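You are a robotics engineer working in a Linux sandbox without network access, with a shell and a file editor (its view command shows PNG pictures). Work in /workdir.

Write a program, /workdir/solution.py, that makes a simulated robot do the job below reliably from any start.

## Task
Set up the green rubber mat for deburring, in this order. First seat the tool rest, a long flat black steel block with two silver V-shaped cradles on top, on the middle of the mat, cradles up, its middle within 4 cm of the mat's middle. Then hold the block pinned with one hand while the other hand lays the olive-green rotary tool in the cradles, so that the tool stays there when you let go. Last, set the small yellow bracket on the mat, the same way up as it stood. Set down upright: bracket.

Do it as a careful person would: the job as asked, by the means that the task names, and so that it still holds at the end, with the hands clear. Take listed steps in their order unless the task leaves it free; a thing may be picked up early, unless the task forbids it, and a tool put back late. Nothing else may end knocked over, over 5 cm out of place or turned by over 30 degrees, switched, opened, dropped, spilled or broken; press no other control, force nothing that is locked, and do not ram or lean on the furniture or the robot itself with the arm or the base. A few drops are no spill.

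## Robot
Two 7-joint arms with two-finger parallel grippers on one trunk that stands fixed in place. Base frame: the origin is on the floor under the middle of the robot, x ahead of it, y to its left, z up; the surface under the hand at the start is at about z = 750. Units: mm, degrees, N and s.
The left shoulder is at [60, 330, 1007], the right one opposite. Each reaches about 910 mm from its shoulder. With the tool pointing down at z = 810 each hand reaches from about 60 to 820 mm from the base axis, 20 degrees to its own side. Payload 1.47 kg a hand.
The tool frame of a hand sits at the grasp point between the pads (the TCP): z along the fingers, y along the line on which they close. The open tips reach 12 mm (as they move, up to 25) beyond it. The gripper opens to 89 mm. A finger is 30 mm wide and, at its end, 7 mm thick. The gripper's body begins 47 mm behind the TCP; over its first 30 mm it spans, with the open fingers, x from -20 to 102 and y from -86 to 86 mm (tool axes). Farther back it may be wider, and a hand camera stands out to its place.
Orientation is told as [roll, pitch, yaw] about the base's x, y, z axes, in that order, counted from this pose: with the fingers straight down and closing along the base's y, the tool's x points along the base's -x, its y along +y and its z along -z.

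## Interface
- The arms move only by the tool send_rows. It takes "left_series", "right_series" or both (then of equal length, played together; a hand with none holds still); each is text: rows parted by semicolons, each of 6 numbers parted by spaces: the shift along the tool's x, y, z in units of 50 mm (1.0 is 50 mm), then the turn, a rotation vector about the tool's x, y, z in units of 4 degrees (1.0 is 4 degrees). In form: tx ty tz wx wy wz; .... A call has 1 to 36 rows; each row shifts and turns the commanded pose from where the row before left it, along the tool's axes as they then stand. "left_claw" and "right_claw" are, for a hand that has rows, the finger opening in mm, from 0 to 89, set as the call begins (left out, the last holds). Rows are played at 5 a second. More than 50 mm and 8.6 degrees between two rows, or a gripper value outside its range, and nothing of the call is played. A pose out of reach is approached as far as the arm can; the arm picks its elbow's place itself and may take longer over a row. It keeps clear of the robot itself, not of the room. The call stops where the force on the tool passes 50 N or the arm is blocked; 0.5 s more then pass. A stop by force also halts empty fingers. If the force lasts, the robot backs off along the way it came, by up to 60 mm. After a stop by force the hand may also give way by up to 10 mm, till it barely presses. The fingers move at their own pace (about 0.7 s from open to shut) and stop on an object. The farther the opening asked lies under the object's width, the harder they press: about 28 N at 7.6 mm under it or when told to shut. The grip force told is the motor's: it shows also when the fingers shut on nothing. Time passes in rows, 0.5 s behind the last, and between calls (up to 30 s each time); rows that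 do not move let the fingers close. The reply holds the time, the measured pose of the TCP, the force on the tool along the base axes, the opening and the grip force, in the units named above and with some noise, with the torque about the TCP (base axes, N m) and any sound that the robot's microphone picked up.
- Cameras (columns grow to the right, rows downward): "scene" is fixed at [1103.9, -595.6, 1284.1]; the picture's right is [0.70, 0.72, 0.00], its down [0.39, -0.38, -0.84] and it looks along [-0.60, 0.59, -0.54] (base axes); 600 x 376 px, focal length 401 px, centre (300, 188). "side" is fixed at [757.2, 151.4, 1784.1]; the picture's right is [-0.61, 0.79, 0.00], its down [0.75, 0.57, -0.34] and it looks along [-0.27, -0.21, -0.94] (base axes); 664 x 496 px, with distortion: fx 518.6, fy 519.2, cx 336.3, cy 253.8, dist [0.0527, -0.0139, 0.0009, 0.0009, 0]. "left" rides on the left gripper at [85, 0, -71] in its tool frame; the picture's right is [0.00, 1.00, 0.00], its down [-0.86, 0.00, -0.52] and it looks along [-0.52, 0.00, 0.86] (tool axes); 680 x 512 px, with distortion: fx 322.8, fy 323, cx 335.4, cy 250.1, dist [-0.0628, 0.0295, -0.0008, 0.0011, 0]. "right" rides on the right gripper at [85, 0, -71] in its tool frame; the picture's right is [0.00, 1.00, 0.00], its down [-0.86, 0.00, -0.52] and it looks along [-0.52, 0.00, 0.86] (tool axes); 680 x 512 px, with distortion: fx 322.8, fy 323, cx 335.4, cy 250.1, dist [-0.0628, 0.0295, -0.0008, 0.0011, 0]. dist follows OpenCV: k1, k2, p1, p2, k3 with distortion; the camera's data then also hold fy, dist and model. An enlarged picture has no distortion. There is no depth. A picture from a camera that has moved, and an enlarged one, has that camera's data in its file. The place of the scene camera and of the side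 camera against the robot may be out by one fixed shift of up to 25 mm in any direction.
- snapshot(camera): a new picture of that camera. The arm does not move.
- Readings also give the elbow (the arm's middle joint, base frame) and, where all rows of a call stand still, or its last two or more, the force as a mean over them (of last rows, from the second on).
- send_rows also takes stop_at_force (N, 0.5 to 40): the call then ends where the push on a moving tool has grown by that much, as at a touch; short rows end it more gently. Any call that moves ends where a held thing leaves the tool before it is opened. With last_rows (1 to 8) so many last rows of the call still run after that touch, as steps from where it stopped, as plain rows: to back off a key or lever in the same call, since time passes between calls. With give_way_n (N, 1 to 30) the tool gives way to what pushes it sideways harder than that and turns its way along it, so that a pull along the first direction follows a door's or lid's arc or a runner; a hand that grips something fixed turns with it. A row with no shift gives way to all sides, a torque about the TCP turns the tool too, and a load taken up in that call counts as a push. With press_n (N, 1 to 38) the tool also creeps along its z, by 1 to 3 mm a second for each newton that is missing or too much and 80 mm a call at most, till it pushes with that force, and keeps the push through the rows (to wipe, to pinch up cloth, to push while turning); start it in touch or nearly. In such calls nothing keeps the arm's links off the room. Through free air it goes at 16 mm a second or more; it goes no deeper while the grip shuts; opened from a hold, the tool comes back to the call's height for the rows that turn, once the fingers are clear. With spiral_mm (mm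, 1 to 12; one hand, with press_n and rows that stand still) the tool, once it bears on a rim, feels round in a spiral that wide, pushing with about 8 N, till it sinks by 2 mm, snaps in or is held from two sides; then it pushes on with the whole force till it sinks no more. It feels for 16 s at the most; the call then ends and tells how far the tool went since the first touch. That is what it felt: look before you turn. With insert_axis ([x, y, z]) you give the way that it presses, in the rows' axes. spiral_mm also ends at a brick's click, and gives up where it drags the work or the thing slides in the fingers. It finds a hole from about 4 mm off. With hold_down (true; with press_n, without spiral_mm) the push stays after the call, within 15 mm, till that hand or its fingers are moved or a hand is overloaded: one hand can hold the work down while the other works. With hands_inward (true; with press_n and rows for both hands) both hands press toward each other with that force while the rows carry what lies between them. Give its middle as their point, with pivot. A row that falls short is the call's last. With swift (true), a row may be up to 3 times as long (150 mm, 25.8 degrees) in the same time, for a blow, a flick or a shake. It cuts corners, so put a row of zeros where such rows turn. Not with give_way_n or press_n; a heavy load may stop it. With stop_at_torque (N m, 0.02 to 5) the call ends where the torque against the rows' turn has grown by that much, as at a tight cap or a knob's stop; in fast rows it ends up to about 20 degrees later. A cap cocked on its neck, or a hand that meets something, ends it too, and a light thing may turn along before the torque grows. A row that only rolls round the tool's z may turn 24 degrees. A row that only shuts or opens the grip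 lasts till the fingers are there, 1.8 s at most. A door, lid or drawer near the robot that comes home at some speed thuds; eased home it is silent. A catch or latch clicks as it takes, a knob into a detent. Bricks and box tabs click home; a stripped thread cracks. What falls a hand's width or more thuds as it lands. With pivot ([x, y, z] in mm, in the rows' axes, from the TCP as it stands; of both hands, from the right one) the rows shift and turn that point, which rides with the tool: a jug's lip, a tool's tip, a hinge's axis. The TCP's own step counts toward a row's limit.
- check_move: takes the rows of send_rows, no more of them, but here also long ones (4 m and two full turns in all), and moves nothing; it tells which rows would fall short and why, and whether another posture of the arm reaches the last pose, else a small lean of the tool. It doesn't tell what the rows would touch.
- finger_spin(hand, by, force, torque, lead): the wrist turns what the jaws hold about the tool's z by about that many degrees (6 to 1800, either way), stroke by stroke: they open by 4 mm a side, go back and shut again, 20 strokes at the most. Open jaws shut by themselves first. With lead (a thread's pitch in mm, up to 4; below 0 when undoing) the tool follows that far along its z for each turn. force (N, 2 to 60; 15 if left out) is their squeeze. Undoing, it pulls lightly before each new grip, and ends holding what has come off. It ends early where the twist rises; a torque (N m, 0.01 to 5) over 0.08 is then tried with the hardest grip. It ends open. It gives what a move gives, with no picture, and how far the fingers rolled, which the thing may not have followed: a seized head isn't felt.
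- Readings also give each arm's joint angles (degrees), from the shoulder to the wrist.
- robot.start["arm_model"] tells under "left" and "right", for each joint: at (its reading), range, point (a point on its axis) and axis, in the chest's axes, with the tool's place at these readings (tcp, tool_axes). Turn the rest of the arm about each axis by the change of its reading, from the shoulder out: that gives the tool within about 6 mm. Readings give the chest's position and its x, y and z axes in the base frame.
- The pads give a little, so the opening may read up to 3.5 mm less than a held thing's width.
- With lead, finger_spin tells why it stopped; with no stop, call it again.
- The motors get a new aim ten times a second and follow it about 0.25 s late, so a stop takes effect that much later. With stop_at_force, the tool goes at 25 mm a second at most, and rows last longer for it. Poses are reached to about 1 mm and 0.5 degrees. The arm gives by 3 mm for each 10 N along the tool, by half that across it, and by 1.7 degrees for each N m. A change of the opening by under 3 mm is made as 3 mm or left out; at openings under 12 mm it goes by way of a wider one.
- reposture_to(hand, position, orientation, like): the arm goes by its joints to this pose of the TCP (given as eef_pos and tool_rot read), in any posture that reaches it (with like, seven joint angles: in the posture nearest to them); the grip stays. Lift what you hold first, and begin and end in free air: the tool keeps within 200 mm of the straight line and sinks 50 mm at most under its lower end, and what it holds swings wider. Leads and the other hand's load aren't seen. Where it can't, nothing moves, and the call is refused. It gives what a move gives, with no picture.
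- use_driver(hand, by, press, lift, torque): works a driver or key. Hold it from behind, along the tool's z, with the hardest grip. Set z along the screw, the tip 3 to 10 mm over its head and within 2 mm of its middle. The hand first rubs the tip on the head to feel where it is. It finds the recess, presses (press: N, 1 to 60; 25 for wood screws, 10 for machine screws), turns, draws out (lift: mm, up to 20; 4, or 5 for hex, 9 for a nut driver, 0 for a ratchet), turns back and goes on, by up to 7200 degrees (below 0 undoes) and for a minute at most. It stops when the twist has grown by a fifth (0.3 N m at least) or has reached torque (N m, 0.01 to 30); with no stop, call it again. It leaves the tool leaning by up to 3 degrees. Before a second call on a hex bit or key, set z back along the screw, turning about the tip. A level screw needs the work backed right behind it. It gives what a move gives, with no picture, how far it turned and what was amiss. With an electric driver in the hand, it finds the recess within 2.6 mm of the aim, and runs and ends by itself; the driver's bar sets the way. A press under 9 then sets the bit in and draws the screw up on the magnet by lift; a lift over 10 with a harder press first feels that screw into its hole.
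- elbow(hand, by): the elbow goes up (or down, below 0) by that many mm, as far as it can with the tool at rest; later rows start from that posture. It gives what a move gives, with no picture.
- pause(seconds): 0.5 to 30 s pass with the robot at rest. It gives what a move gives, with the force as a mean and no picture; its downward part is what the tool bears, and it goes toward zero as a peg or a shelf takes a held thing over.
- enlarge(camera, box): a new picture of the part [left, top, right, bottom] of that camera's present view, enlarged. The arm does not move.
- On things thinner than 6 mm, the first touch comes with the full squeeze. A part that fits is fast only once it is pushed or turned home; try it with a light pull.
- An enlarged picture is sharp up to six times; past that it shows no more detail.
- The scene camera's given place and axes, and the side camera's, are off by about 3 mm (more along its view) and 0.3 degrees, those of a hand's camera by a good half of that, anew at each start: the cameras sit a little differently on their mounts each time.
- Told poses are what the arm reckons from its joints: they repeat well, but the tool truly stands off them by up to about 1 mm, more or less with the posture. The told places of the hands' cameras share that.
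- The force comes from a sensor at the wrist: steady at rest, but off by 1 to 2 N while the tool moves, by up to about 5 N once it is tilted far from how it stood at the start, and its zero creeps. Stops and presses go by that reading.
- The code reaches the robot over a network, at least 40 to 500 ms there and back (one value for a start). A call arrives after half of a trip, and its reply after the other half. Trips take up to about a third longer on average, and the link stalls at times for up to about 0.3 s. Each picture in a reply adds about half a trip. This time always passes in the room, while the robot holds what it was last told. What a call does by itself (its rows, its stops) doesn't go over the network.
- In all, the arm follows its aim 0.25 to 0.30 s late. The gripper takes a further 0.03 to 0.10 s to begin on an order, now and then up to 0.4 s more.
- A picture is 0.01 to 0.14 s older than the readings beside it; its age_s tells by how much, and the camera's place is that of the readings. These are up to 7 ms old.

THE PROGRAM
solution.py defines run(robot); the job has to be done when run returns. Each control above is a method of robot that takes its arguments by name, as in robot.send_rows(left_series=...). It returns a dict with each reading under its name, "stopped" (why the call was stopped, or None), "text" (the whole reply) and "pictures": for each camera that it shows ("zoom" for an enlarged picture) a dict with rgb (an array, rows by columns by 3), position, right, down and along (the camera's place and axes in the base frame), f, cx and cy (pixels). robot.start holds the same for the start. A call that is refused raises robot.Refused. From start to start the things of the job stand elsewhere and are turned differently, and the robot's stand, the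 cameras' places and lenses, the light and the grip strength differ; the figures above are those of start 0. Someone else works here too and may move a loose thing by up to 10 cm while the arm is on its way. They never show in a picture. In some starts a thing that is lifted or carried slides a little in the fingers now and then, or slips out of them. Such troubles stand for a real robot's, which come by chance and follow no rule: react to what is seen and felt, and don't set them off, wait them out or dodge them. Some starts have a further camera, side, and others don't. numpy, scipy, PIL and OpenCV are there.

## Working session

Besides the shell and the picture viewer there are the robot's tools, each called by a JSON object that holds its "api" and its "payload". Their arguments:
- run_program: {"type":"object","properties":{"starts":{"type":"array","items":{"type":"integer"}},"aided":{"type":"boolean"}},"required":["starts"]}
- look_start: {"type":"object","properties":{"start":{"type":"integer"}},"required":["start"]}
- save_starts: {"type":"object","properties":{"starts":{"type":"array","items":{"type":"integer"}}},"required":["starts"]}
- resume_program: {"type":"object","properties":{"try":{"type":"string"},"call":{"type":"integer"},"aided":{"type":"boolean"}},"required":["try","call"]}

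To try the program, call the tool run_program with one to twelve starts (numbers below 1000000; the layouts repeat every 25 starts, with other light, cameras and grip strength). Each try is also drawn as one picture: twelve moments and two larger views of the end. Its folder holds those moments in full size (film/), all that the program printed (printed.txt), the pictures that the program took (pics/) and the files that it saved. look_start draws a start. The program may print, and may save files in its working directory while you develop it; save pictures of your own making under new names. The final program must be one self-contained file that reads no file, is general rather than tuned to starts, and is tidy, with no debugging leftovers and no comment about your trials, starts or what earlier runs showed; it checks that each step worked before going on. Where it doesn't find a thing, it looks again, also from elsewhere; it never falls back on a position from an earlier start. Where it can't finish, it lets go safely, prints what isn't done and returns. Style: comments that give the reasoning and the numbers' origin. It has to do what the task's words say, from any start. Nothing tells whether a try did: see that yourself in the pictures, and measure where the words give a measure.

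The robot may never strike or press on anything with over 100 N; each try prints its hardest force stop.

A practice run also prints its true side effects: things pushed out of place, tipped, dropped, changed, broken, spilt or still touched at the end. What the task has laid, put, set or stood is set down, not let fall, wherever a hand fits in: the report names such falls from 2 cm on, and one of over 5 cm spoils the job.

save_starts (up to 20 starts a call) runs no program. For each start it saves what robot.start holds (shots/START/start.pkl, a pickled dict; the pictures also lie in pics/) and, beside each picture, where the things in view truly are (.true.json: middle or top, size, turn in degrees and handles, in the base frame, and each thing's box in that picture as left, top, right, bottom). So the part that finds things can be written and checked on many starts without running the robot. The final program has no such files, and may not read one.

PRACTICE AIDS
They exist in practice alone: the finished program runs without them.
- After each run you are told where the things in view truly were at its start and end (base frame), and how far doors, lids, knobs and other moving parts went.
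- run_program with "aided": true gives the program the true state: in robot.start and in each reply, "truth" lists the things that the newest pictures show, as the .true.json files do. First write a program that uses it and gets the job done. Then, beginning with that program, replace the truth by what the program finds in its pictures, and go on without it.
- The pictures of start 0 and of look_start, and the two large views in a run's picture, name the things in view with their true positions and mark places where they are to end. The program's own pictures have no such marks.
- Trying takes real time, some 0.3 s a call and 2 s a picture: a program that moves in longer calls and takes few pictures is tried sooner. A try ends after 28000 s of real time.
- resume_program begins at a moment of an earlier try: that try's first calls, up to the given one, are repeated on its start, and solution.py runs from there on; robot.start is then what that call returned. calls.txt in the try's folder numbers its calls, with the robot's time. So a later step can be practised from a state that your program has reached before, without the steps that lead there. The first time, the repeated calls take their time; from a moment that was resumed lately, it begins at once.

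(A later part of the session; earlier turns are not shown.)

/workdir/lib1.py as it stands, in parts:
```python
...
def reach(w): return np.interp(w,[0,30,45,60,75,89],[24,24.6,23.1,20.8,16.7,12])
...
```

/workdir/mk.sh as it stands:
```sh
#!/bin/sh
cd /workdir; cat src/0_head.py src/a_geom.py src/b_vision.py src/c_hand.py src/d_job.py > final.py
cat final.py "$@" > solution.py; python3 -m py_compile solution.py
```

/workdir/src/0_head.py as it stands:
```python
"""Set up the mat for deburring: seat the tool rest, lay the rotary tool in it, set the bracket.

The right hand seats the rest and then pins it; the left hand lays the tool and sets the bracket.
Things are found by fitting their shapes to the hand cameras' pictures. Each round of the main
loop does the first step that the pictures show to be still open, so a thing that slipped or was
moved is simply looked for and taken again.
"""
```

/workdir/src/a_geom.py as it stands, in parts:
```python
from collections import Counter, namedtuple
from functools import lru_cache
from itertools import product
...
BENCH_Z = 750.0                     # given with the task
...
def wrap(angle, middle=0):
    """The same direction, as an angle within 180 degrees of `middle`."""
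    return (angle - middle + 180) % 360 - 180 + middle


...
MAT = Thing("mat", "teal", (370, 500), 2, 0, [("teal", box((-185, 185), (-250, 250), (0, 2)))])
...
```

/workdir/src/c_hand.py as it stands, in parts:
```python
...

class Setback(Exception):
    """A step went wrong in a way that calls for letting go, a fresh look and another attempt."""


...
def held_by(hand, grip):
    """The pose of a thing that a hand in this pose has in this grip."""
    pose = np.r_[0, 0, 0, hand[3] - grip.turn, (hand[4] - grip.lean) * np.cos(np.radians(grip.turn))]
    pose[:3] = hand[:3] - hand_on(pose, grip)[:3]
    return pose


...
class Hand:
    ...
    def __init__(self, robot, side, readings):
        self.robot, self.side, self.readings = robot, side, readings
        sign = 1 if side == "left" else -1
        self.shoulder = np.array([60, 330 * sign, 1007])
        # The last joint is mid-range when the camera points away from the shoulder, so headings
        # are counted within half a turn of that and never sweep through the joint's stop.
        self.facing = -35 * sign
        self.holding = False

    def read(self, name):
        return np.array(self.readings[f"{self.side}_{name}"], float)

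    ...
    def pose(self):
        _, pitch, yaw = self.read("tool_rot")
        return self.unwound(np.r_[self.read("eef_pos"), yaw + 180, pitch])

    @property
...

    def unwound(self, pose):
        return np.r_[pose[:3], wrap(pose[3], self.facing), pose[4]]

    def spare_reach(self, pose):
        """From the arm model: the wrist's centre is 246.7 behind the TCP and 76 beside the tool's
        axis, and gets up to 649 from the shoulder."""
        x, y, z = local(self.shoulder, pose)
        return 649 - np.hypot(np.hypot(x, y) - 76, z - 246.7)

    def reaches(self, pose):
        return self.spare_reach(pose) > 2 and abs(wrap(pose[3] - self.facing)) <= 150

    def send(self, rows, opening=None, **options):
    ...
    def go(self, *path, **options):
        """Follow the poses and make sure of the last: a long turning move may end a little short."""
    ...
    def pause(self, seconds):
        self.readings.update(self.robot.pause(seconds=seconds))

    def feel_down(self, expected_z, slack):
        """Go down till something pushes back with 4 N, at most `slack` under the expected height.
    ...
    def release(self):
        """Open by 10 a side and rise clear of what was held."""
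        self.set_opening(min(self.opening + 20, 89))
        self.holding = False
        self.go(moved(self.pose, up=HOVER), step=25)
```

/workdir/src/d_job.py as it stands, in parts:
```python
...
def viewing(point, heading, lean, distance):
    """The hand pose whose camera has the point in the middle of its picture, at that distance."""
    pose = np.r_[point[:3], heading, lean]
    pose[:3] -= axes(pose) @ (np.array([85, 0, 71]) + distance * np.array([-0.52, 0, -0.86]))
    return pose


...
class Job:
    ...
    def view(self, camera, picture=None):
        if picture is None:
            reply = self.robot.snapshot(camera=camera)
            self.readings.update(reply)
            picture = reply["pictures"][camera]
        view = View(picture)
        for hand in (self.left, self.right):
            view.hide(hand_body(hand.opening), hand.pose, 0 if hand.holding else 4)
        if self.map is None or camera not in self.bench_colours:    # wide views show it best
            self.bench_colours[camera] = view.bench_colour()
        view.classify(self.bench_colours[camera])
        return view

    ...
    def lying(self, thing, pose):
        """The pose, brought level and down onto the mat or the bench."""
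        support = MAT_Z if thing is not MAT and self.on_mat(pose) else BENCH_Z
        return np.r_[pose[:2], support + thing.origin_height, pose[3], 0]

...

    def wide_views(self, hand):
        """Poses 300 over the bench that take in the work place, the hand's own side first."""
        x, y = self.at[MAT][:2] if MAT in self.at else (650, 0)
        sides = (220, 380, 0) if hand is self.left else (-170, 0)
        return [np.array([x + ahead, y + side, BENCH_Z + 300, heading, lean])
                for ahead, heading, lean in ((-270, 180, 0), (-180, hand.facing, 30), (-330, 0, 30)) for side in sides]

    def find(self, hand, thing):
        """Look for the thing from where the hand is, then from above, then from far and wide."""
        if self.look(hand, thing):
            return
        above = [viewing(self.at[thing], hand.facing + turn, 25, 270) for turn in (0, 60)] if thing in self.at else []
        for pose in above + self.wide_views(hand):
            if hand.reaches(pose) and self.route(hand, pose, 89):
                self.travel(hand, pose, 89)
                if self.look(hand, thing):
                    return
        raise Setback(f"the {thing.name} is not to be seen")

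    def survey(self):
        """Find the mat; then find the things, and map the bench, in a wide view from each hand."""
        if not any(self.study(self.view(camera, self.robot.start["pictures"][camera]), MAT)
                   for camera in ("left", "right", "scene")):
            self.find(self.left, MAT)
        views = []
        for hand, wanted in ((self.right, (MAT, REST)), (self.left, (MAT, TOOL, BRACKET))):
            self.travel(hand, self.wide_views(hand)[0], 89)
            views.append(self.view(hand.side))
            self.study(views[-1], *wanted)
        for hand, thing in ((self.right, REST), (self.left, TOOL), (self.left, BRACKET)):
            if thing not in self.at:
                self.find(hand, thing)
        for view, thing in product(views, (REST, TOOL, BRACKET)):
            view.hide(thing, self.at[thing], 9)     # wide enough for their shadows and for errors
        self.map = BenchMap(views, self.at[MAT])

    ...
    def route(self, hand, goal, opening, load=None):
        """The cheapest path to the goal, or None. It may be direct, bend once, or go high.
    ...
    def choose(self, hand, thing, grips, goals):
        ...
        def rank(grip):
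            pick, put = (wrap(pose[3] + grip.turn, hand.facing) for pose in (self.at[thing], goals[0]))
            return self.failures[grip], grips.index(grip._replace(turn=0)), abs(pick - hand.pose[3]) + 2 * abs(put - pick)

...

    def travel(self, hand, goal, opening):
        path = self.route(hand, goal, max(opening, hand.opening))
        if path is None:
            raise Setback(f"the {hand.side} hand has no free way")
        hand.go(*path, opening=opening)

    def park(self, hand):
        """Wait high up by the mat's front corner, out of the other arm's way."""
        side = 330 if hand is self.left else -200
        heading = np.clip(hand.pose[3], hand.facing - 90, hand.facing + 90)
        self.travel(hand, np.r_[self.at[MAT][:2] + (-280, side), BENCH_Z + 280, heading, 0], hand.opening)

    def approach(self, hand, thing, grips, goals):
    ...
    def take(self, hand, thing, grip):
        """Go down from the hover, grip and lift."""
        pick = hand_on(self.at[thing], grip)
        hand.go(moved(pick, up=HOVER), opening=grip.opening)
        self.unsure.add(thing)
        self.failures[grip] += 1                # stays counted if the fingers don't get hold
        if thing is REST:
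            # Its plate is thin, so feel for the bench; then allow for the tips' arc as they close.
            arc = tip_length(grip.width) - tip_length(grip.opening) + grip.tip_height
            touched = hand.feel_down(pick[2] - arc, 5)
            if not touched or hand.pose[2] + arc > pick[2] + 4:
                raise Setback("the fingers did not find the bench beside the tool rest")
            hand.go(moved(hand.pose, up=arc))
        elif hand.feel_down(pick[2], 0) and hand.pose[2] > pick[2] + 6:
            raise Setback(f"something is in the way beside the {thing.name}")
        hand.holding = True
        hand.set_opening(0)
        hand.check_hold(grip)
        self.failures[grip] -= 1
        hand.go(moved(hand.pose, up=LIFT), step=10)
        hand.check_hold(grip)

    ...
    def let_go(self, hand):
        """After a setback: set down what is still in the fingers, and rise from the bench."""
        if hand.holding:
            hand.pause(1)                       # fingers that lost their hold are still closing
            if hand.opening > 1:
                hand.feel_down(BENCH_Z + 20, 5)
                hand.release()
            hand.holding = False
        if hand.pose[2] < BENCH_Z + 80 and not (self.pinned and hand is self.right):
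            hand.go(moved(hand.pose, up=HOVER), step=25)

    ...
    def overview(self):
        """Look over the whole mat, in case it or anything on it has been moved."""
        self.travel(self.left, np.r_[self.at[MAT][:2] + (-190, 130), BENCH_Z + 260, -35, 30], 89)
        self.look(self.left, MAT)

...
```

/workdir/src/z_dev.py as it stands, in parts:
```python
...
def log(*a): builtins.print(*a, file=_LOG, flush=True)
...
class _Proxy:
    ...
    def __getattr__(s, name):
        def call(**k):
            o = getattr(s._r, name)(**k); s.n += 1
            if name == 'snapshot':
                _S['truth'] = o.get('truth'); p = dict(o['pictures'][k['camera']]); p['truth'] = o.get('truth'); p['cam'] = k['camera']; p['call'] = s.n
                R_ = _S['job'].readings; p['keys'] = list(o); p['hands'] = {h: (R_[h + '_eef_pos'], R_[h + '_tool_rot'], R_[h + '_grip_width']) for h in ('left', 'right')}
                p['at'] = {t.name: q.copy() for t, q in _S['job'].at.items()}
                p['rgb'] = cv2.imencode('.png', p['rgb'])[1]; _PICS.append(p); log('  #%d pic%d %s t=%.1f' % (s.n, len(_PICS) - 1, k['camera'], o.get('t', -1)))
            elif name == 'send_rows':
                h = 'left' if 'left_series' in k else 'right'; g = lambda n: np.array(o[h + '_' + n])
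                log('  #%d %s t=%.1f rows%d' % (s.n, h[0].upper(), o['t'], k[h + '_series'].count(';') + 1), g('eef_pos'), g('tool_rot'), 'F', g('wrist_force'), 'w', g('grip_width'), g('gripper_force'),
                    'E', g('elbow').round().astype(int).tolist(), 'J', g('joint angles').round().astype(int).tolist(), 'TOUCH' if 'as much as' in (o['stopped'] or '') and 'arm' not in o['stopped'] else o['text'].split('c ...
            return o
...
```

```bash
cd /workdir && python3 - <<'E'
import re
def sub(path, old, new, count=1):
    s=open(path).read()
    assert s.count(old)>=1, (path, old)
    if count==1: assert s.count(old)==1, (path, old, s.count(old))
    open(path,'w').write(s.replace(old,new))
H='src/c_hand.py'; J='src/d_job.py'
sub(H,'''        sign = 1 if side == "left" else -1
        self.shoulder = np.array([60, 330 * sign, 1007])
        # The last joint is mid-range when the camera points away from the shoulder, so headings
        # are counted within half a turn of that and never sweep through the joint's stop.
        self.facing = -35 * sign
        self.holding = False
''','''        self.sign = 1 if side == "left" else -1
        self.shoulder = np.array([60, 330 * self.sign, 1007])
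        self.load = None    # the thing in the fingers, and the grip on it
''')
sub(H,'''        _, pitch, yaw = self.read("tool_rot")
        return self.unwound(np.r_[self.read("eef_pos"), yaw + 180, pitch])
''','''        position, (_, pitch, yaw) = self.read("eef_pos"), self.read("tool_rot")
        heading = wrap(yaw + 180, self.facing(position) + self.sign * self.read("joint angles")[6])
        return np.r_[position, heading, pitch]
''')
sub(H,'''    def unwound(self, pose):
        return np.r_[pose[:3], wrap(pose[3], self.facing), pose[4]]
''','''    def facing(self, point):
        """The heading away from the shoulder, at which the last joint is about mid-range."""
        return np.degrees(np.arctan2(point[1] - self.shoulder[1], point[0] - self.shoulder[0]))

    def unwound(self, pose):
        """The pose with its heading so counted that no move sweeps through that joint's stop."""
        return np.r_[pose[:3], wrap(pose[3], self.facing(pose)), pose[4]]
''')
sub(H,'''        return self.spare_reach(pose) > 2 and abs(wrap(pose[3] - self.facing)) <= 150
''','''        """The last joint stops at 175; the elbow's place shifts its reading by up to 20."""
        return self.spare_reach(pose) > 2 and abs(wrap(pose[3] - self.facing(pose))) < 156

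    def is_twisted(self):
        """Near the shoulder, the first and third joints can drift against each other. They then
        meet their stops when the arm stretches."""
        return abs(self.read("joint angles") - EASY_POSTURE)[[0, 2]].max() > 80

    def untwist(self):
        like = np.r_[EASY_POSTURE[:6], self.read("joint angles")[6]]
        with suppress(self.robot.Refused):      # the arm may well manage as it is
            self.readings.update(self.robot.reposture_to(
                hand=self.side, position=self.read("eef_pos").tolist(),
                orientation=self.read("tool_rot").tolist(), like=like.tolist()))
''')
sub(H,'''class Setback(Exception):''','''EASY_POSTURE = np.array([35, 0, 0, 115, 0, 70, 0])      # joint angles of either arm, elbow up


class Setback(Exception):''')
sub(H,"        self.holding = False\n        self.go(moved","        self.load = None\n        self.go(moved")
sub('src/a_geom.py',"from functools import","from contextlib import suppress\nfrom functools import")
sub(J,"0 if hand.holding else 4","0 if hand.load else 4")
sub(J,'''    def wide_views(self, hand):
        """Poses 300 over the bench that take in the work place, the hand's own side first."""
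        x, y = self.at[MAT][:2] if MAT in self.at else (650, 0)
        sides = (220, 380, 0) if hand is self.left else (-170, 0)
        return [np.array([x + ahead, y + side, BENCH_Z + 300, heading, lean])
                for ahead, heading, lean in ((-270, 180, 0), (-180, hand.facing, 30), (-330, 0, 30)) for side in sides]
''','''    def over_bench(self, ahead, left, up):
        """A point counted from the mat's middle; till that is known, from well within reach."""
        return np.r_[self.at[MAT][:2] if MAT in self.at else (650, 0), BENCH_Z] + (ahead, left, up)

    def wide_views(self, hand):
        """High poses that take in the work place, the hand's own side first. With the camera
        toward the robot the hand looks ahead; with the camera away from it, straight down."""
        for ahead, turn, lean in ((-270, -155 * hand.sign, 0), (-180, 0, 30), (-300, 0, 20)):
            for side in (220, 380, 0) if hand is self.left else (-170, 0):
                point = self.over_bench(ahead, side, 300)
                yield np.r_[point, hand.facing(point) + turn, lean]
''')
sub(J,'''        above = [viewing(self.at[thing], hand.facing + turn, 25, 270) for turn in (0, 60)] if thing in self.at else []
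        for pose in above + self.wide_views(hand):
''','''        last = self.at.get(thing)
        above = [] if last is None else [viewing(last, hand.facing(last) + turn, 25, 270) for turn in (0, 60)]
        for pose in (*above, *self.wide_views(hand)):
''')
sub(J,"self.wide_views(hand)[0], 89)","next(self.wide_views(hand)), 89)")
sub(J,"pick, put = (wrap(pose[3] + grip.turn, hand.facing) for pose in (self.at[thing], goals[0]))","pick, put = (wrap(pose[3] + grip.turn, hand.facing(pose)) for pose in (self.at[thing], goals[0]))")
sub(J,'''    def travel(self, hand, goal, opening):
        path = self.route(hand, goal, max(opening, hand.opening))
        if path is None:
            raise Setback(f"the {hand.side} hand has no free way")
        hand.go(*path, opening=opening)

    def park(self, hand):
        """Wait high up by the mat's front corner, out of the other arm's way."""
        side = 330 if hand is self.left else -200
        heading = np.clip(hand.pose[3], hand.facing - 90, hand.facing + 90)
        self.travel(hand, np.r_[self.at[MAT][:2] + (-280, side), BENCH_Z + 280, heading, 0], hand.opening)
''','''    def steer(self, hand, goal, opening):
        path = self.route(hand, goal, max(opening, hand.opening))
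        if path is None:
            raise Setback(f"the {hand.side} hand has no free way")
        hand.go(*path, opening=opening)

    def park(self, hand):
        """Wait high up by the mat's front corner, out of the other arm's way."""
        point = self.over_bench(-280, 330 if hand is self.left else -200, 280)
        if np.linalg.norm(hand.pose[:3] - point) > 10:
            heading = np.clip(hand.pose[3], hand.facing(point) - 90, hand.facing(point) + 90)
            self.steer(hand, np.r_[point, heading, 0], hand.opening)

    def travel(self, hand, goal, opening):
        """Take an empty hand to the goal, with the arm in a posture that leaves it free to work."""
        if hand.is_twisted():
            self.park(hand)
            hand.untwist()
        self.steer(hand, goal, opening)
''')
sub(J,"        hand.holding = True\n","        hand.load = thing, grip\n")
sub(J,'''        if hand.holding:
            hand.pause(1)                       # fingers that lost their hold are still closing
            if hand.opening > 1:
                hand.feel_down(BENCH_Z + 20, 5)
                hand.release()
            hand.holding = False
''','''        if hand.load:
            thing, grip = hand.load
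            self.at[thing] = self.lying(thing, held_by(hand.pose, grip))    # where to look first
            hand.pause(1)                       # fingers that lost their hold are still closing
            if hand.opening > 1:
                hand.feel_down(BENCH_Z + 20, 5)
                hand.release()
            hand.load = None
''')
sub(J,"np.r_[self.at[MAT][:2] + (-190, 130), BENCH_Z + 260, -35, 30]","np.r_[self.over_bench(-190, 130, 260), -35, 30]")
sub('src/z_dev.py',"            elif name == 'send_rows':","            elif name == 'reposture_to': log('  #%d REPOSTURE' % s.n, k['hand'], o['t'], o[k['hand'] + '_joint angles'], o['stopped'])\n            elif name == 'send_rows':")
E
grep -n "facing\|holding" src/*.py | cut -c1-170; sh mk.sh src/z_dev.py
```

```text
src/c_hand.py:57:        heading = wrap(yaw + 180, self.facing(position) + self.sign * self.read("joint angles")[6])
src/c_hand.py:64:    def facing(self, point):
src/c_hand.py:70:        return np.r_[pose[:3], wrap(pose[3], self.facing(pose)), pose[4]]
src/c_hand.py:80:        return self.spare_reach(pose) > 2 and abs(wrap(pose[3] - self.facing(pose))) < 156
src/d_job.py:143:                yield np.r_[point, hand.facing(point) + turn, lean]
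src/d_job.py:150:        above = [] if last is None else [viewing(last, hand.facing(last) + turn, 25, 270) for turn in (0, 60)]
src/d_job.py:231:            pick, put = (wrap(pose[3] + grip.turn, hand.facing(pose)) for pose in (self.at[thing], goals[0]))
src/d_job.py:278:            heading = np.clip(hand.pose[3], hand.facing(point) - 90, hand.facing(point) + 90)
```

{"api": "run_program", "payload": {"starts": [24,36,39,3,5,6,8,9], "aided": true}}

```text
start 24: the program ran to its end; ended at 203 s after 129 calls; force stops 0; side effects: none; picture: runs/014_start24/film.png
truly, at the start (base frame, mm): iron rest middle [403.0, -282.0, 774.0], turned 4.0 degrees; green craft mat middle [695.0, -178.0, 751.0], turned -90.0 degrees; rotary tool middle [458.0, -60.0, 769.0], turned -90.0 degrees; iron rest top [403.0, -282.0, 778.0], turned 4.0 degrees; rough bracket middle [461.0, 40.0, 771.0], turned -36.0 degrees; rotary tool power switch middle [464.0, -60.0, 793.0], turned to -7.0 degrees (shut -7.0, open 7.0); grinding stone middle [364.0, -60.0, 767.0], turned to 0.0 degrees (shut 0.0, open 360.0); filament tube middle [706.0, -594.0, 1097.0]; computer mouse middle [515.0, -528.0, 765.0], turned -96.0 degrees; feeder tube middle [855.0, -535.0, 1129.0]; desk printer print head middle [687.0, -754.0, 924.0], slid to 0.0 (shut 0.0, open 140.0)
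truly, at the end (base frame, mm): iron rest middle [695.0, -179.0, 776.0], turned -158.0 degrees; green craft mat middle [696.0, -178.0, 751.0], turned -90.0 degrees; rotary tool middle [688.0, -160.0, 812.0], turned -158.0 degrees; iron rest top [695.0, -179.0, 780.0], turned -158.0 degrees; rough bracket middle [580.0, 21.0, 773.0], turned -37.0 degrees; grinding stone middle [653.0, -73.0, 810.0], turned to -0.2 degrees (shut 0.0, open 360.0); rotary tool power switch middle [690.0, -165.0, 835.0], turned to -7.0 degrees (shut -7.0, open 7.0); computer mouse middle [515.0, -528.0, 765.0], turned -96.0 degrees; filament tube middle [706.0, -594.0, 1097.0]
truly, parts that move: rotary tool power switch turns from -7 (shut) to 7 (open) degrees: -7 at the start, -7 to -7 on the way, -7 at the end; grinding stone turns from 0 (shut) to 360 (open) degrees: 0 at the start, -0.3 to 0 on the way, -0.2 at the end; desk printer print head slides from 0 (shut) to 140 (open) mm: 0 at the start, 0 to 0 on the way, 0 at the end; laptop lid turns from 0 (shut) to 115 (open) degrees: -0 at the start, -0 to -0 on the way, -0 at the end; belt tension knob turns from 0 (shut) to 360 (open) degrees: 0 at the start, 0 to 0 on the way, 0 at the end; green organiser box left clip turns from 0 (shut) to 80 (open) degrees: 0 at the start, 0 to 0 on the way, 0 at the end; green organiser box right clip turns from 0 (shut) to 80 (open) degrees: 0 at the start, 0 to 0 on the way, 0 at the end; blue spring clamp jaw turns from 0 (shut) to 38 (open) degrees: -0 at the start, -0 to -0 on the way, -0 at the end
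Setback: stopped in row 8 (right hand): the held thing left the tool; the commanded pose i
Setback: stopped in row 13 (right hand): the held thing left the tool; the commanded pose 
Setback: the rotary tool has slid too far in the fingers
Setback: stopped in row 5 (left hand): the held thing left the tool; the commanded pose is
Done: the rest is seated, the tool lies in its cradles and the bracket stands on the mat.

start 36: the program ran to its end; ended at 134 s after 76 calls; force stops 0; side effects: none; picture: runs/014_start36/film.png
truly, at the start (base frame, mm): iron rest middle [340.0, -12.0, 774.0], turned -19.0 degrees; green craft mat middle [595.0, 22.0, 751.0], turned -90.0 degrees; rotary tool middle [358.0, 140.0, 769.0], turned -90.0 degrees; iron rest top [340.0, -12.0, 778.0], turned -19.0 degrees; rough bracket middle [432.0, 327.0, 771.0], turned -99.0 degrees; usb stick middle [650.0, 580.0, 803.0], turned -90.0 degrees; rotary tool power switch middle [364.0, 140.0, 793.0], turned to -7.0 degrees (shut -7.0, open 7.0); laptop lid middle [440.0, 620.0, 774.0], turned to -0.0 degrees (shut 0.0, open 115.0); laptop middle [440.0, 620.0, 758.0], turned -90.0 degrees; usb hub middle [650.0, 580.0, 765.0], turned -90.0 degrees; usb cable middle [795.0, 375.0, 753.0]; grinding stone middle [264.0, 140.0, 767.0], turned to 0.0 degrees (shut 0.0, open 360.0); filament tube middle [606.0, -394.0, 1097.0]; computer mouse middle [415.0, -328.0, 765.0], turned -96.0 degrees
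truly, at the end (base frame, mm): iron rest middle [600.0, 19.0, 776.0], turned -158.0 degrees; green craft mat middle [596.0, 23.0, 751.0], turned -90.0 degrees; rotary tool middle [592.0, 38.0, 812.0], turned -158.0 degrees; iron rest top [600.0, 19.0, 780.0], turned -158.0 degrees; rough bracket middle [480.0, 220.0, 773.0], turned -98.0 degrees; grinding stone middle [557.0, 125.0, 810.0], turned to 0.0 degrees (shut 0.0, open 360.0); rotary tool power switch middle [595.0, 33.0, 835.0], turned to -7.0 degrees (shut -7.0, open 7.0); computer mouse middle [415.0, -328.0, 765.0], turned -96.0 degrees; filament tube middle [606.0, -394.0, 1097.0]
truly, parts that move: rotary tool power switch turns from -7 (shut) to 7 (open) degrees: -7 at the start, -7 to -7 on the way, -7 at the end; laptop lid turns from 0 (shut) to 115 (open) degrees: -0 at the start, -0 to -0 on the way, -0 at the end; grinding stone turns from 0 (shut) to 360 (open) degrees: 0 at the start, 0 to 0 on the way, 0 at the end; green organiser box left clip turns from 0 (shut) to 80 (open) degrees: 0 at the start, 0 to 0 on the way, 0 at the end; blue spring clamp jaw turns from 0 (shut) to 38 (open) degrees: -0 at the start, -0 to -0 on the way, -0 at the end
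Done: the rest is seated, the tool lies in its cradles and the bracket stands on the mat.

start 39: the program ran to its end; ended at 158 s after 88 calls; force stops 0; side effects: none; picture: runs/014_start39/film.png
truly, at the start (base frame, mm): iron rest middle [449.0, -192.0, 774.0], turned -8.0 degrees; green craft mat middle [695.0, -28.0, 751.0], turned -90.0 degrees; rotary tool middle [458.0, 90.0, 769.0], turned -90.0 degrees; iron rest top [449.0, -192.0, 778.0], turned -8.0 degrees; rough bracket middle [456.0, 175.0, 771.0], turned -167.0 degrees; rotary tool power switch middle [464.0, 90.0, 793.0], turned to -7.0 degrees (shut -7.0, open 7.0); grinding stone middle [364.0, 90.0, 767.0], turned to 0.0 degrees (shut 0.0, open 360.0); computer mouse middle [515.0, -378.0, 765.0], turned -96.0 degrees; filament tube middle [706.0, -444.0, 1097.0]; usb stick middle [750.0, 530.0, 803.0], turned -90.0 degrees; laptop lid middle [540.0, 570.0, 774.0], turned to -0.0 degrees (shut 0.0, open 115.0); usb cable middle [895.0, 325.0, 753.0]; laptop middle [540.0, 570.0, 758.0], turned -90.0 degrees; usb hub middle [750.0, 530.0, 765.0], turned -90.0 degrees
truly, at the end (base frame, mm): iron rest middle [697.0, -26.0, 776.0], turned -158.0 degrees; green craft mat middle [696.0, -28.0, 751.0], turned -90.0 degrees; rotary tool middle [689.0, -8.0, 812.0], turned -158.0 degrees; iron rest top [697.0, -26.0, 780.0], turned -158.0 degrees; rough bracket middle [578.0, 160.0, 773.0], turned -168.0 degrees; grinding stone middle [654.0, 79.0, 810.0], turned to 0.0 degrees (shut 0.0, open 360.0); rotary tool power switch middle [692.0, -13.0, 835.0], turned to -7.0 degrees (shut -7.0, open 7.0); computer mouse middle [515.0, -378.0, 765.0], turned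 -96.0 degrees; filament tube middle [706.0, -444.0, 1097.0]
truly, parts that move: rotary tool power switch turns from -7 (shut) to 7 (open) degrees: -7 at the start, -7 to -7 on the way, -7 at the end; grinding stone turns from 0 (shut) to 360 (open) degrees: 0 at the start, 0 to 0 on the way, 0 at the end; laptop lid turns from 0 (shut) to 115 (open) degrees: -0 at the start, -0 to -0 on the way, -0 at the end; belt tension knob turns from 0 (shut) to 360 (open) degrees: 0 at the start, 0 to 0 on the way, 0 at the end; green organiser box left clip turns from 0 (shut) to 80 (open) degrees: 0 at the start, 0 to 0 on the way, 0 at the end; green organiser box right clip turns from 0 (shut) to 80 (open) degrees: 0 at the start, 0 to 0 on the way, 0 at the end; blue spring clamp jaw turns from 0 (shut) to 38 (open) degrees: -0 at the start, -0 to -0 on the way, -0 at the end; green organiser box lid turns from 0 (shut) to 110 (open) degrees: -0 at the start, -0 to -0 on the way, -0 at the end
Done: the rest is seated, the tool lies in its cradles and the bracket stands on the mat.

start 3: the program ran to its end; ended at 154 s after 76 calls; force stops 0; side effects: none; picture: runs/014_start3/film.png
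truly, at the start (base frame, mm): iron rest middle [346.0, -269.0, 774.0], turned 0.0 degrees; green craft mat middle [595.0, -128.0, 751.0], turned -90.0 degrees; rotary tool middle [358.0, -10.0, 769.0], turned -90.0 degrees; iron rest top [346.0, -269.0, 778.0], turned 0.0 degrees; rough bracket middle [330.0, 206.0, 771.0], turned 105.0 degrees; filament tube middle [606.0, -544.0, 1097.0]; rotary tool power switch middle [364.0, -10.0, 793.0], turned to -7.0 degrees (shut -7.0, open 7.0); feeder tube middle [755.0, -485.0, 1129.0]; computer mouse middle [415.0, -478.0, 765.0], turned -96.0 degrees; grinding stone middle [264.0, -10.0, 767.0], turned to 0.0 degrees (shut 0.0, open 360.0); orange test lead middle [794.0, -410.0, 753.0]; desk printer gantry middle [641.0, -704.0, 896.0], slid to -0.0 (shut 0.0, open 240.0); desk printer bed middle [588.0, -746.0, 846.0], slid to 0.0 (shut 0.0, open 110.0); black build plate middle [580.0, -749.0, 854.0], turned -90.0 degrees; green organiser box right clip middle [941.0, -265.0, 831.0], turned to 0.0 degrees (shut 0.0, open 80.0); clamp holder middle [988.0, -415.0, 988.0], turned -90.0 degrees
truly, at the end (base frame, mm): iron rest middle [596.0, -129.0, 776.0], turned -158.0 degrees; green craft mat middle [597.0, -128.0, 751.0], turned -90.0 degrees; rotary tool middle [589.0, -111.0, 812.0], turned -158.0 degrees; iron rest top [596.0, -129.0, 780.0], turned -158.0 degrees; rough bracket middle [480.0, 60.0, 773.0], turned 105.0 degrees; grinding stone middle [553.0, -24.0, 810.0], turned to -0.0 degrees (shut 0.0, open 360.0); rotary tool power switch middle [591.0, -117.0, 835.0], turned to -7.0 degrees (shut -7.0, open 7.0); computer mouse middle [415.0, -478.0, 765.0], turned -96.0 degrees; filament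 tube middle [606.0, -544.0, 1097.0]
truly, parts that move: rotary tool power switch turns from -7 (shut) to 7 (open) degrees: -7 at the start, -7 to -7 on the way, -7 at the end; grinding stone turns from 0 (shut) to 360 (open) degrees: 0 at the start, 0 to 0 on the way, -0 at the end; desk printer gantry slides from 0 (shut) to 240 (open) mm: -0 at the start, -0 to -0 on the way, -0 at the end; desk printer bed slides from 0 (shut) to 110 (open) mm: 0 at the start, 0 to 0 on the way, 0 at the end; green organiser box right clip turns from 0 (shut) to 80 (open) degrees: 0 at the start, 0 to 0 on the way, 0 at the end; laptop lid turns from 0 (shut) to 115 (open) degrees: -0 at the start, -0 to -0 on the way, -0 at the end; green organiser box left clip turns from 0 (shut) to 80 (open) degrees: 0 at the start, 0 to 0 on the way, 0 at the end; blue spring clamp jaw turns from 0 (shut) to 38 (open) degrees: -0 at the start, -0 to -0 on the way, -0 at the end
Done: the rest is seated, the tool lies in its cradles and the bracket stands on the mat.

start 5: the program ran to its end; ended at 132 s after 75 calls; force stops 0; side effects: none; picture: runs/014_start5/film.png
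truly, at the start (base frame, mm): iron rest middle [400.0, -300.0, 774.0], turned 0.0 degrees; green craft mat middle [645.0, -178.0, 751.0], turned -90.0 degrees; rotary tool middle [408.0, -60.0, 769.0], turned -90.0 degrees; iron rest top [400.0, -300.0, 778.0], turned 0.0 degrees; rough bracket middle [587.0, 131.0, 771.0], turned -16.0 degrees; rotary tool power switch middle [414.0, -60.0, 793.0], turned to -7.0 degrees (shut -7.0, open 7.0); grinding stone middle [314.0, -60.0, 767.0], turned to 0.0 degrees (shut 0.0, open 360.0); computer mouse middle [465.0, -528.0, 765.0], turned -96.0 degrees; filament tube middle [656.0, -594.0, 1097.0]; laptop lid middle [490.0, 420.0, 774.0], turned to -0.0 degrees (shut 0.0, open 115.0); laptop middle [490.0, 420.0, 758.0], turned -90.0 degrees; feeder tube middle [805.0, -535.0, 1129.0]; usb stick middle [700.0, 380.0, 803.0], turned -90.0 degrees
truly, at the end (base frame, mm): iron rest middle [649.0, -181.0, 776.0], turned -158.0 degrees; green craft mat middle [646.0, -178.0, 751.0], turned -90.0 degrees; rotary tool middle [641.0, -163.0, 812.0], turned -158.0 degrees; iron rest top [649.0, -181.0, 780.0], turned -158.0 degrees; rough bracket middle [578.0, 22.0, 773.0], turned -16.0 degrees; grinding stone middle [606.0, -76.0, 810.0], turned to 0.0 degrees (shut 0.0, open 360.0); rotary tool power switch middle [643.0, -169.0, 835.0], turned to -7.0 degrees (shut -7.0, open 7.0); computer mouse middle [465.0, -528.0, 765.0], turned -96.0 degrees; filament tube middle [656.0, -594.0, 1097.0]
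truly, parts that move: rotary tool power switch turns from -7 (shut) to 7 (open) degrees: -7 at the start, -7 to -7 on the way, -7 at the end; grinding stone turns from 0 (shut) to 360 (open) degrees: 0 at the start, 0 to 0 on the way, 0 at the end; laptop lid turns from 0 (shut) to 115 (open) degrees: -0 at the start, -0 to -0 on the way, -0 at the end; green organiser box left clip turns from 0 (shut) to 80 (open) degrees: 0 at the start, 0 to 0 on the way, 0 at the end; green organiser box right clip turns from 0 (shut) to 80 (open) degrees: 0 at the start, 0 to 0 on the way, 0 at the end; green organiser box lid turns from 0 (shut) to 110 (open) degrees: -0 at the start, -0 to -0 on the way, -0 at the end
Done: the rest is seated, the tool lies in its cradles and the bracket stands on the mat.

start 6: the program ran to its end; ended at 201 s after 115 calls; force stops 0; side effects: none; picture: runs/014_start6/film.png
truly, at the start (base frame, mm): iron rest middle [335.0, -210.0, 774.0], turned -18.0 degrees; green craft mat middle [595.0, -128.0, 751.0], turned -90.0 degrees; rotary tool middle [358.0, -10.0, 769.0], turned -90.0 degrees; iron rest top [335.0, -210.0, 778.0], turned -18.0 degrees; rough bracket middle [551.0, 219.0, 771.0], turned -1.0 degrees; filament tube middle [606.0, -544.0, 1097.0]; feeder tube middle [755.0, -485.0, 1129.0]; rotary tool power switch middle [364.0, -10.0, 793.0], turned to -7.0 degrees (shut -7.0, open 7.0); computer mouse middle [415.0, -478.0, 765.0], turned -96.0 degrees; grinding stone middle [264.0, -10.0, 767.0], turned to 0.0 degrees (shut 0.0, open 360.0); orange test lead middle [794.0, -410.0, 753.0]; desk printer print head middle [587.0, -704.0, 924.0], slid to 0.0 (shut 0.0, open 140.0); desk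 printer gantry middle [641.0, -704.0, 896.0], slid to -0.0 (shut 0.0, open 240.0); laptop lid middle [440.0, 470.0, 774.0], turned to -0.0 degrees (shut 0.0, open 115.0); usb stick middle [650.0, 430.0, 803.0], turned -90.0 degrees; green organiser box right clip middle [941.0, -265.0, 831.0], turned to 0.0 degrees (shut 0.0, open 80.0)
truly, at the end (base frame, mm): iron rest middle [600.0, -131.0, 776.0], turned -158.0 degrees; green craft mat middle [597.0, -128.0, 751.0], turned -90.0 degrees; rotary tool middle [594.0, -109.0, 804.0], turned -159.0 degrees; iron rest top [600.0, -131.0, 780.0], turned -158.0 degrees; rough bracket middle [561.0, 60.0, 773.0], turned -2.0 degrees; grinding stone middle [558.0, -22.0, 802.0], turned to 0.4 degrees (shut 0.0, open 360.0); rotary tool power switch middle [613.0, -108.0, 819.0], turned to -7.0 degrees (shut -7.0, open 7.0); computer mouse middle [415.0, -478.0, 765.0], turned -96.0 degrees; filament tube middle [606.0, -544.0, 1097.0]
truly, parts that move: rotary tool power switch turns from -7 (shut) to 7 (open) degrees: -7 at the start, -7 to -6.9 on the way, -7 at the end; grinding stone turns from 0 (shut) to 360 (open) degrees: 0 at the start, 0 to 0.4 on the way, 0.4 at the end; desk printer print head slides from 0 (shut) to 140 (open) mm: 0 at the start, 0 to 0 on the way, 0 at the end; desk printer gantry slides from 0 (shut) to 240 (open) mm: -0 at the start, -0 to -0 on the way, -0 at the end; laptop lid turns from 0 (shut) to 115 (open) degrees: -0 at the start, -0 to -0 on the way, -0 at the end; green organiser box right clip turns from 0 (shut) to 80 (open) degrees: 0 at the start, 0 to 0 on the way, 0 at the end; green organiser box left clip turns from 0 (shut) to 80 (open) degrees: 0 at the start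, 0 to 0 on the way, 0 at the end; blue spring clamp jaw turns from 0 (shut) to 38 (open) degrees: -0 at the start, -0 to -0 on the way, -0 at the end
Setback: the tool rest is not where it was pinned
Setback: the tool rest is not where it was pinned
Setback: the tool rest is not where it was pinned
Done: the rest is seated, the tool lies in its cradles and the bracket stands on the mat.

start 8: the program ran to its end; ended at 145 s after 78 calls; force stops 0; side effects: none; picture: runs/014_start8/film.png
truly, at the start (base frame, mm): iron rest middle [336.0, -119.0, 774.0], turned 159.0 degrees; green craft mat middle [595.0, -78.0, 751.0], turned -90.0 degrees; rotary tool middle [358.0, 40.0, 769.0], turned -90.0 degrees; iron rest top [336.0, -119.0, 778.0], turned 159.0 degrees; rough bracket middle [524.0, 252.0, 771.0], turned 7.0 degrees; rotary tool power switch middle [364.0, 40.0, 793.0], turned to -7.0 degrees (shut -7.0, open 7.0); filament tube middle [606.0, -494.0, 1097.0]; grinding stone middle [264.0, 40.0, 767.0], turned to 0.0 degrees (shut 0.0, open 360.0); computer mouse middle [415.0, -428.0, 765.0], turned -96.0 degrees; laptop lid middle [440.0, 520.0, 774.0], turned to -0.0 degrees (shut 0.0, open 115.0); feeder tube middle [755.0, -435.0, 1129.0]; laptop middle [440.0, 520.0, 758.0], turned -90.0 degrees; usb stick middle [650.0, 480.0, 803.0], turned -90.0 degrees
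truly, at the end (base frame, mm): iron rest middle [599.0, -85.0, 776.0], turned -158.0 degrees; green craft mat middle [596.0, -78.0, 751.0], turned -90.0 degrees; rotary tool middle [592.0, -66.0, 812.0], turned -158.0 degrees; iron rest top [599.0, -85.0, 780.0], turned -158.0 degrees; rough bracket middle [520.0, 120.0, 773.0], turned 5.0 degrees; grinding stone middle [556.0, 21.0, 810.0], turned to 0.0 degrees (shut 0.0, open 360.0); rotary tool power switch middle [594.0, -72.0, 835.0], turned to -7.0 degrees (shut -7.0, open 7.0); computer mouse middle [415.0, -428.0, 765.0], turned -96.0 degrees; filament tube middle [606.0, -494.0, 1097.0]
truly, parts that move: rotary tool power switch turns from -7 (shut) to 7 (open) degrees: -7 at the start, -7 to -7 on the way, -7 at the end; grinding stone turns from 0 (shut) to 360 (open) degrees: 0 at the start, 0 to 0 on the way, 0 at the end; laptop lid turns from 0 (shut) to 115 (open) degrees: -0 at the start, -0 to -0 on the way, -0 at the end; green organiser box left clip turns from 0 (shut) to 80 (open) degrees: 0 at the start, 0 to 0 on the way, 0 at the end; green organiser box right clip turns from 0 (shut) to 80 (open) degrees: 0 at the start, 0 to 0 on the way, 0 at the end; blue spring clamp jaw turns from 0 (shut) to 38 (open) degrees: -0 at the start, -0 to -0 on the way, -0 at the end; green organiser box lid turns from 0 (shut) to 110 (open) degrees: -0 at the start, -0 to -0 on the way, -0 at the end
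Done: the rest is seated, the tool lies in its cradles and the bracket stands on the mat.

start 9: the program ran to its end; ended at 165 s after 86 calls; force stops 0; side effects: none; picture: runs/014_start9/film.png
truly, at the start (base frame, mm): iron rest middle [497.0, -228.0, 774.0], turned -168.0 degrees; green craft mat middle [745.0, -128.0, 751.0], turned -90.0 degrees; rotary tool middle [508.0, -10.0, 769.0], turned -90.0 degrees; iron rest top [497.0, -228.0, 778.0], turned -168.0 degrees; rough bracket middle [461.0, 48.0, 771.0], turned 75.0 degrees; grinding stone middle [414.0, -10.0, 767.0], turned to 0.0 degrees (shut 0.0, open 360.0); rotary tool power switch middle [514.0, -10.0, 793.0], turned to -7.0 degrees (shut -7.0, open 7.0); computer mouse middle [565.0, -478.0, 765.0], turned -96.0 degrees
truly, at the end (base frame, mm): iron rest middle [733.0, -127.0, 776.0], turned -158.0 degrees; green craft mat middle [746.0, -128.0, 751.0], turned -90.0 degrees; rotary tool middle [726.0, -109.0, 812.0], turned -158.0 degrees; iron rest top [733.0, -127.0, 780.0], turned -158.0 degrees; rough bracket middle [620.0, 59.0, 773.0], turned 76.0 degrees; grinding stone middle [690.0, -22.0, 810.0], turned to -0.0 degrees (shut 0.0, open 360.0); rotary tool power switch middle [728.0, -114.0, 835.0], turned to -7.0 degrees (shut -7.0, open 7.0); computer mouse middle [565.0, -478.0, 765.0], turned -96.0 degrees; filament tube middle [756.0, -544.0, 1097.0]
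truly, parts that move: grinding stone turns from 0 (shut) to 360 (open) degrees: 0 at the start, 0 to 0 on the way, -0 at the end; rotary tool power switch turns from -7 (shut) to 7 (open) degrees: -7 at the start, -7 to -7 on the way, -7 at the end; laptop lid turns from 0 (shut) to 115 (open) degrees: -0 at the start, -0 to -0 on the way, -0 at the end; green organiser box left clip turns from 0 (shut) to 80 (open) degrees: 0 at the start, 0 to 0 on the way, 0 at the end; green organiser box right clip turns from 0 (shut) to 80 (open) degrees: 0 at the start, 0 to 0 on the way, 0 at the end; blue spring clamp jaw turns from 0 (shut) to 38 (open) degrees: -0 at the start, -0 to -0 on the way, -0 at the end
Done: the rest is seated, the tool lies in its cradles and the bracket stands on the mat.
```

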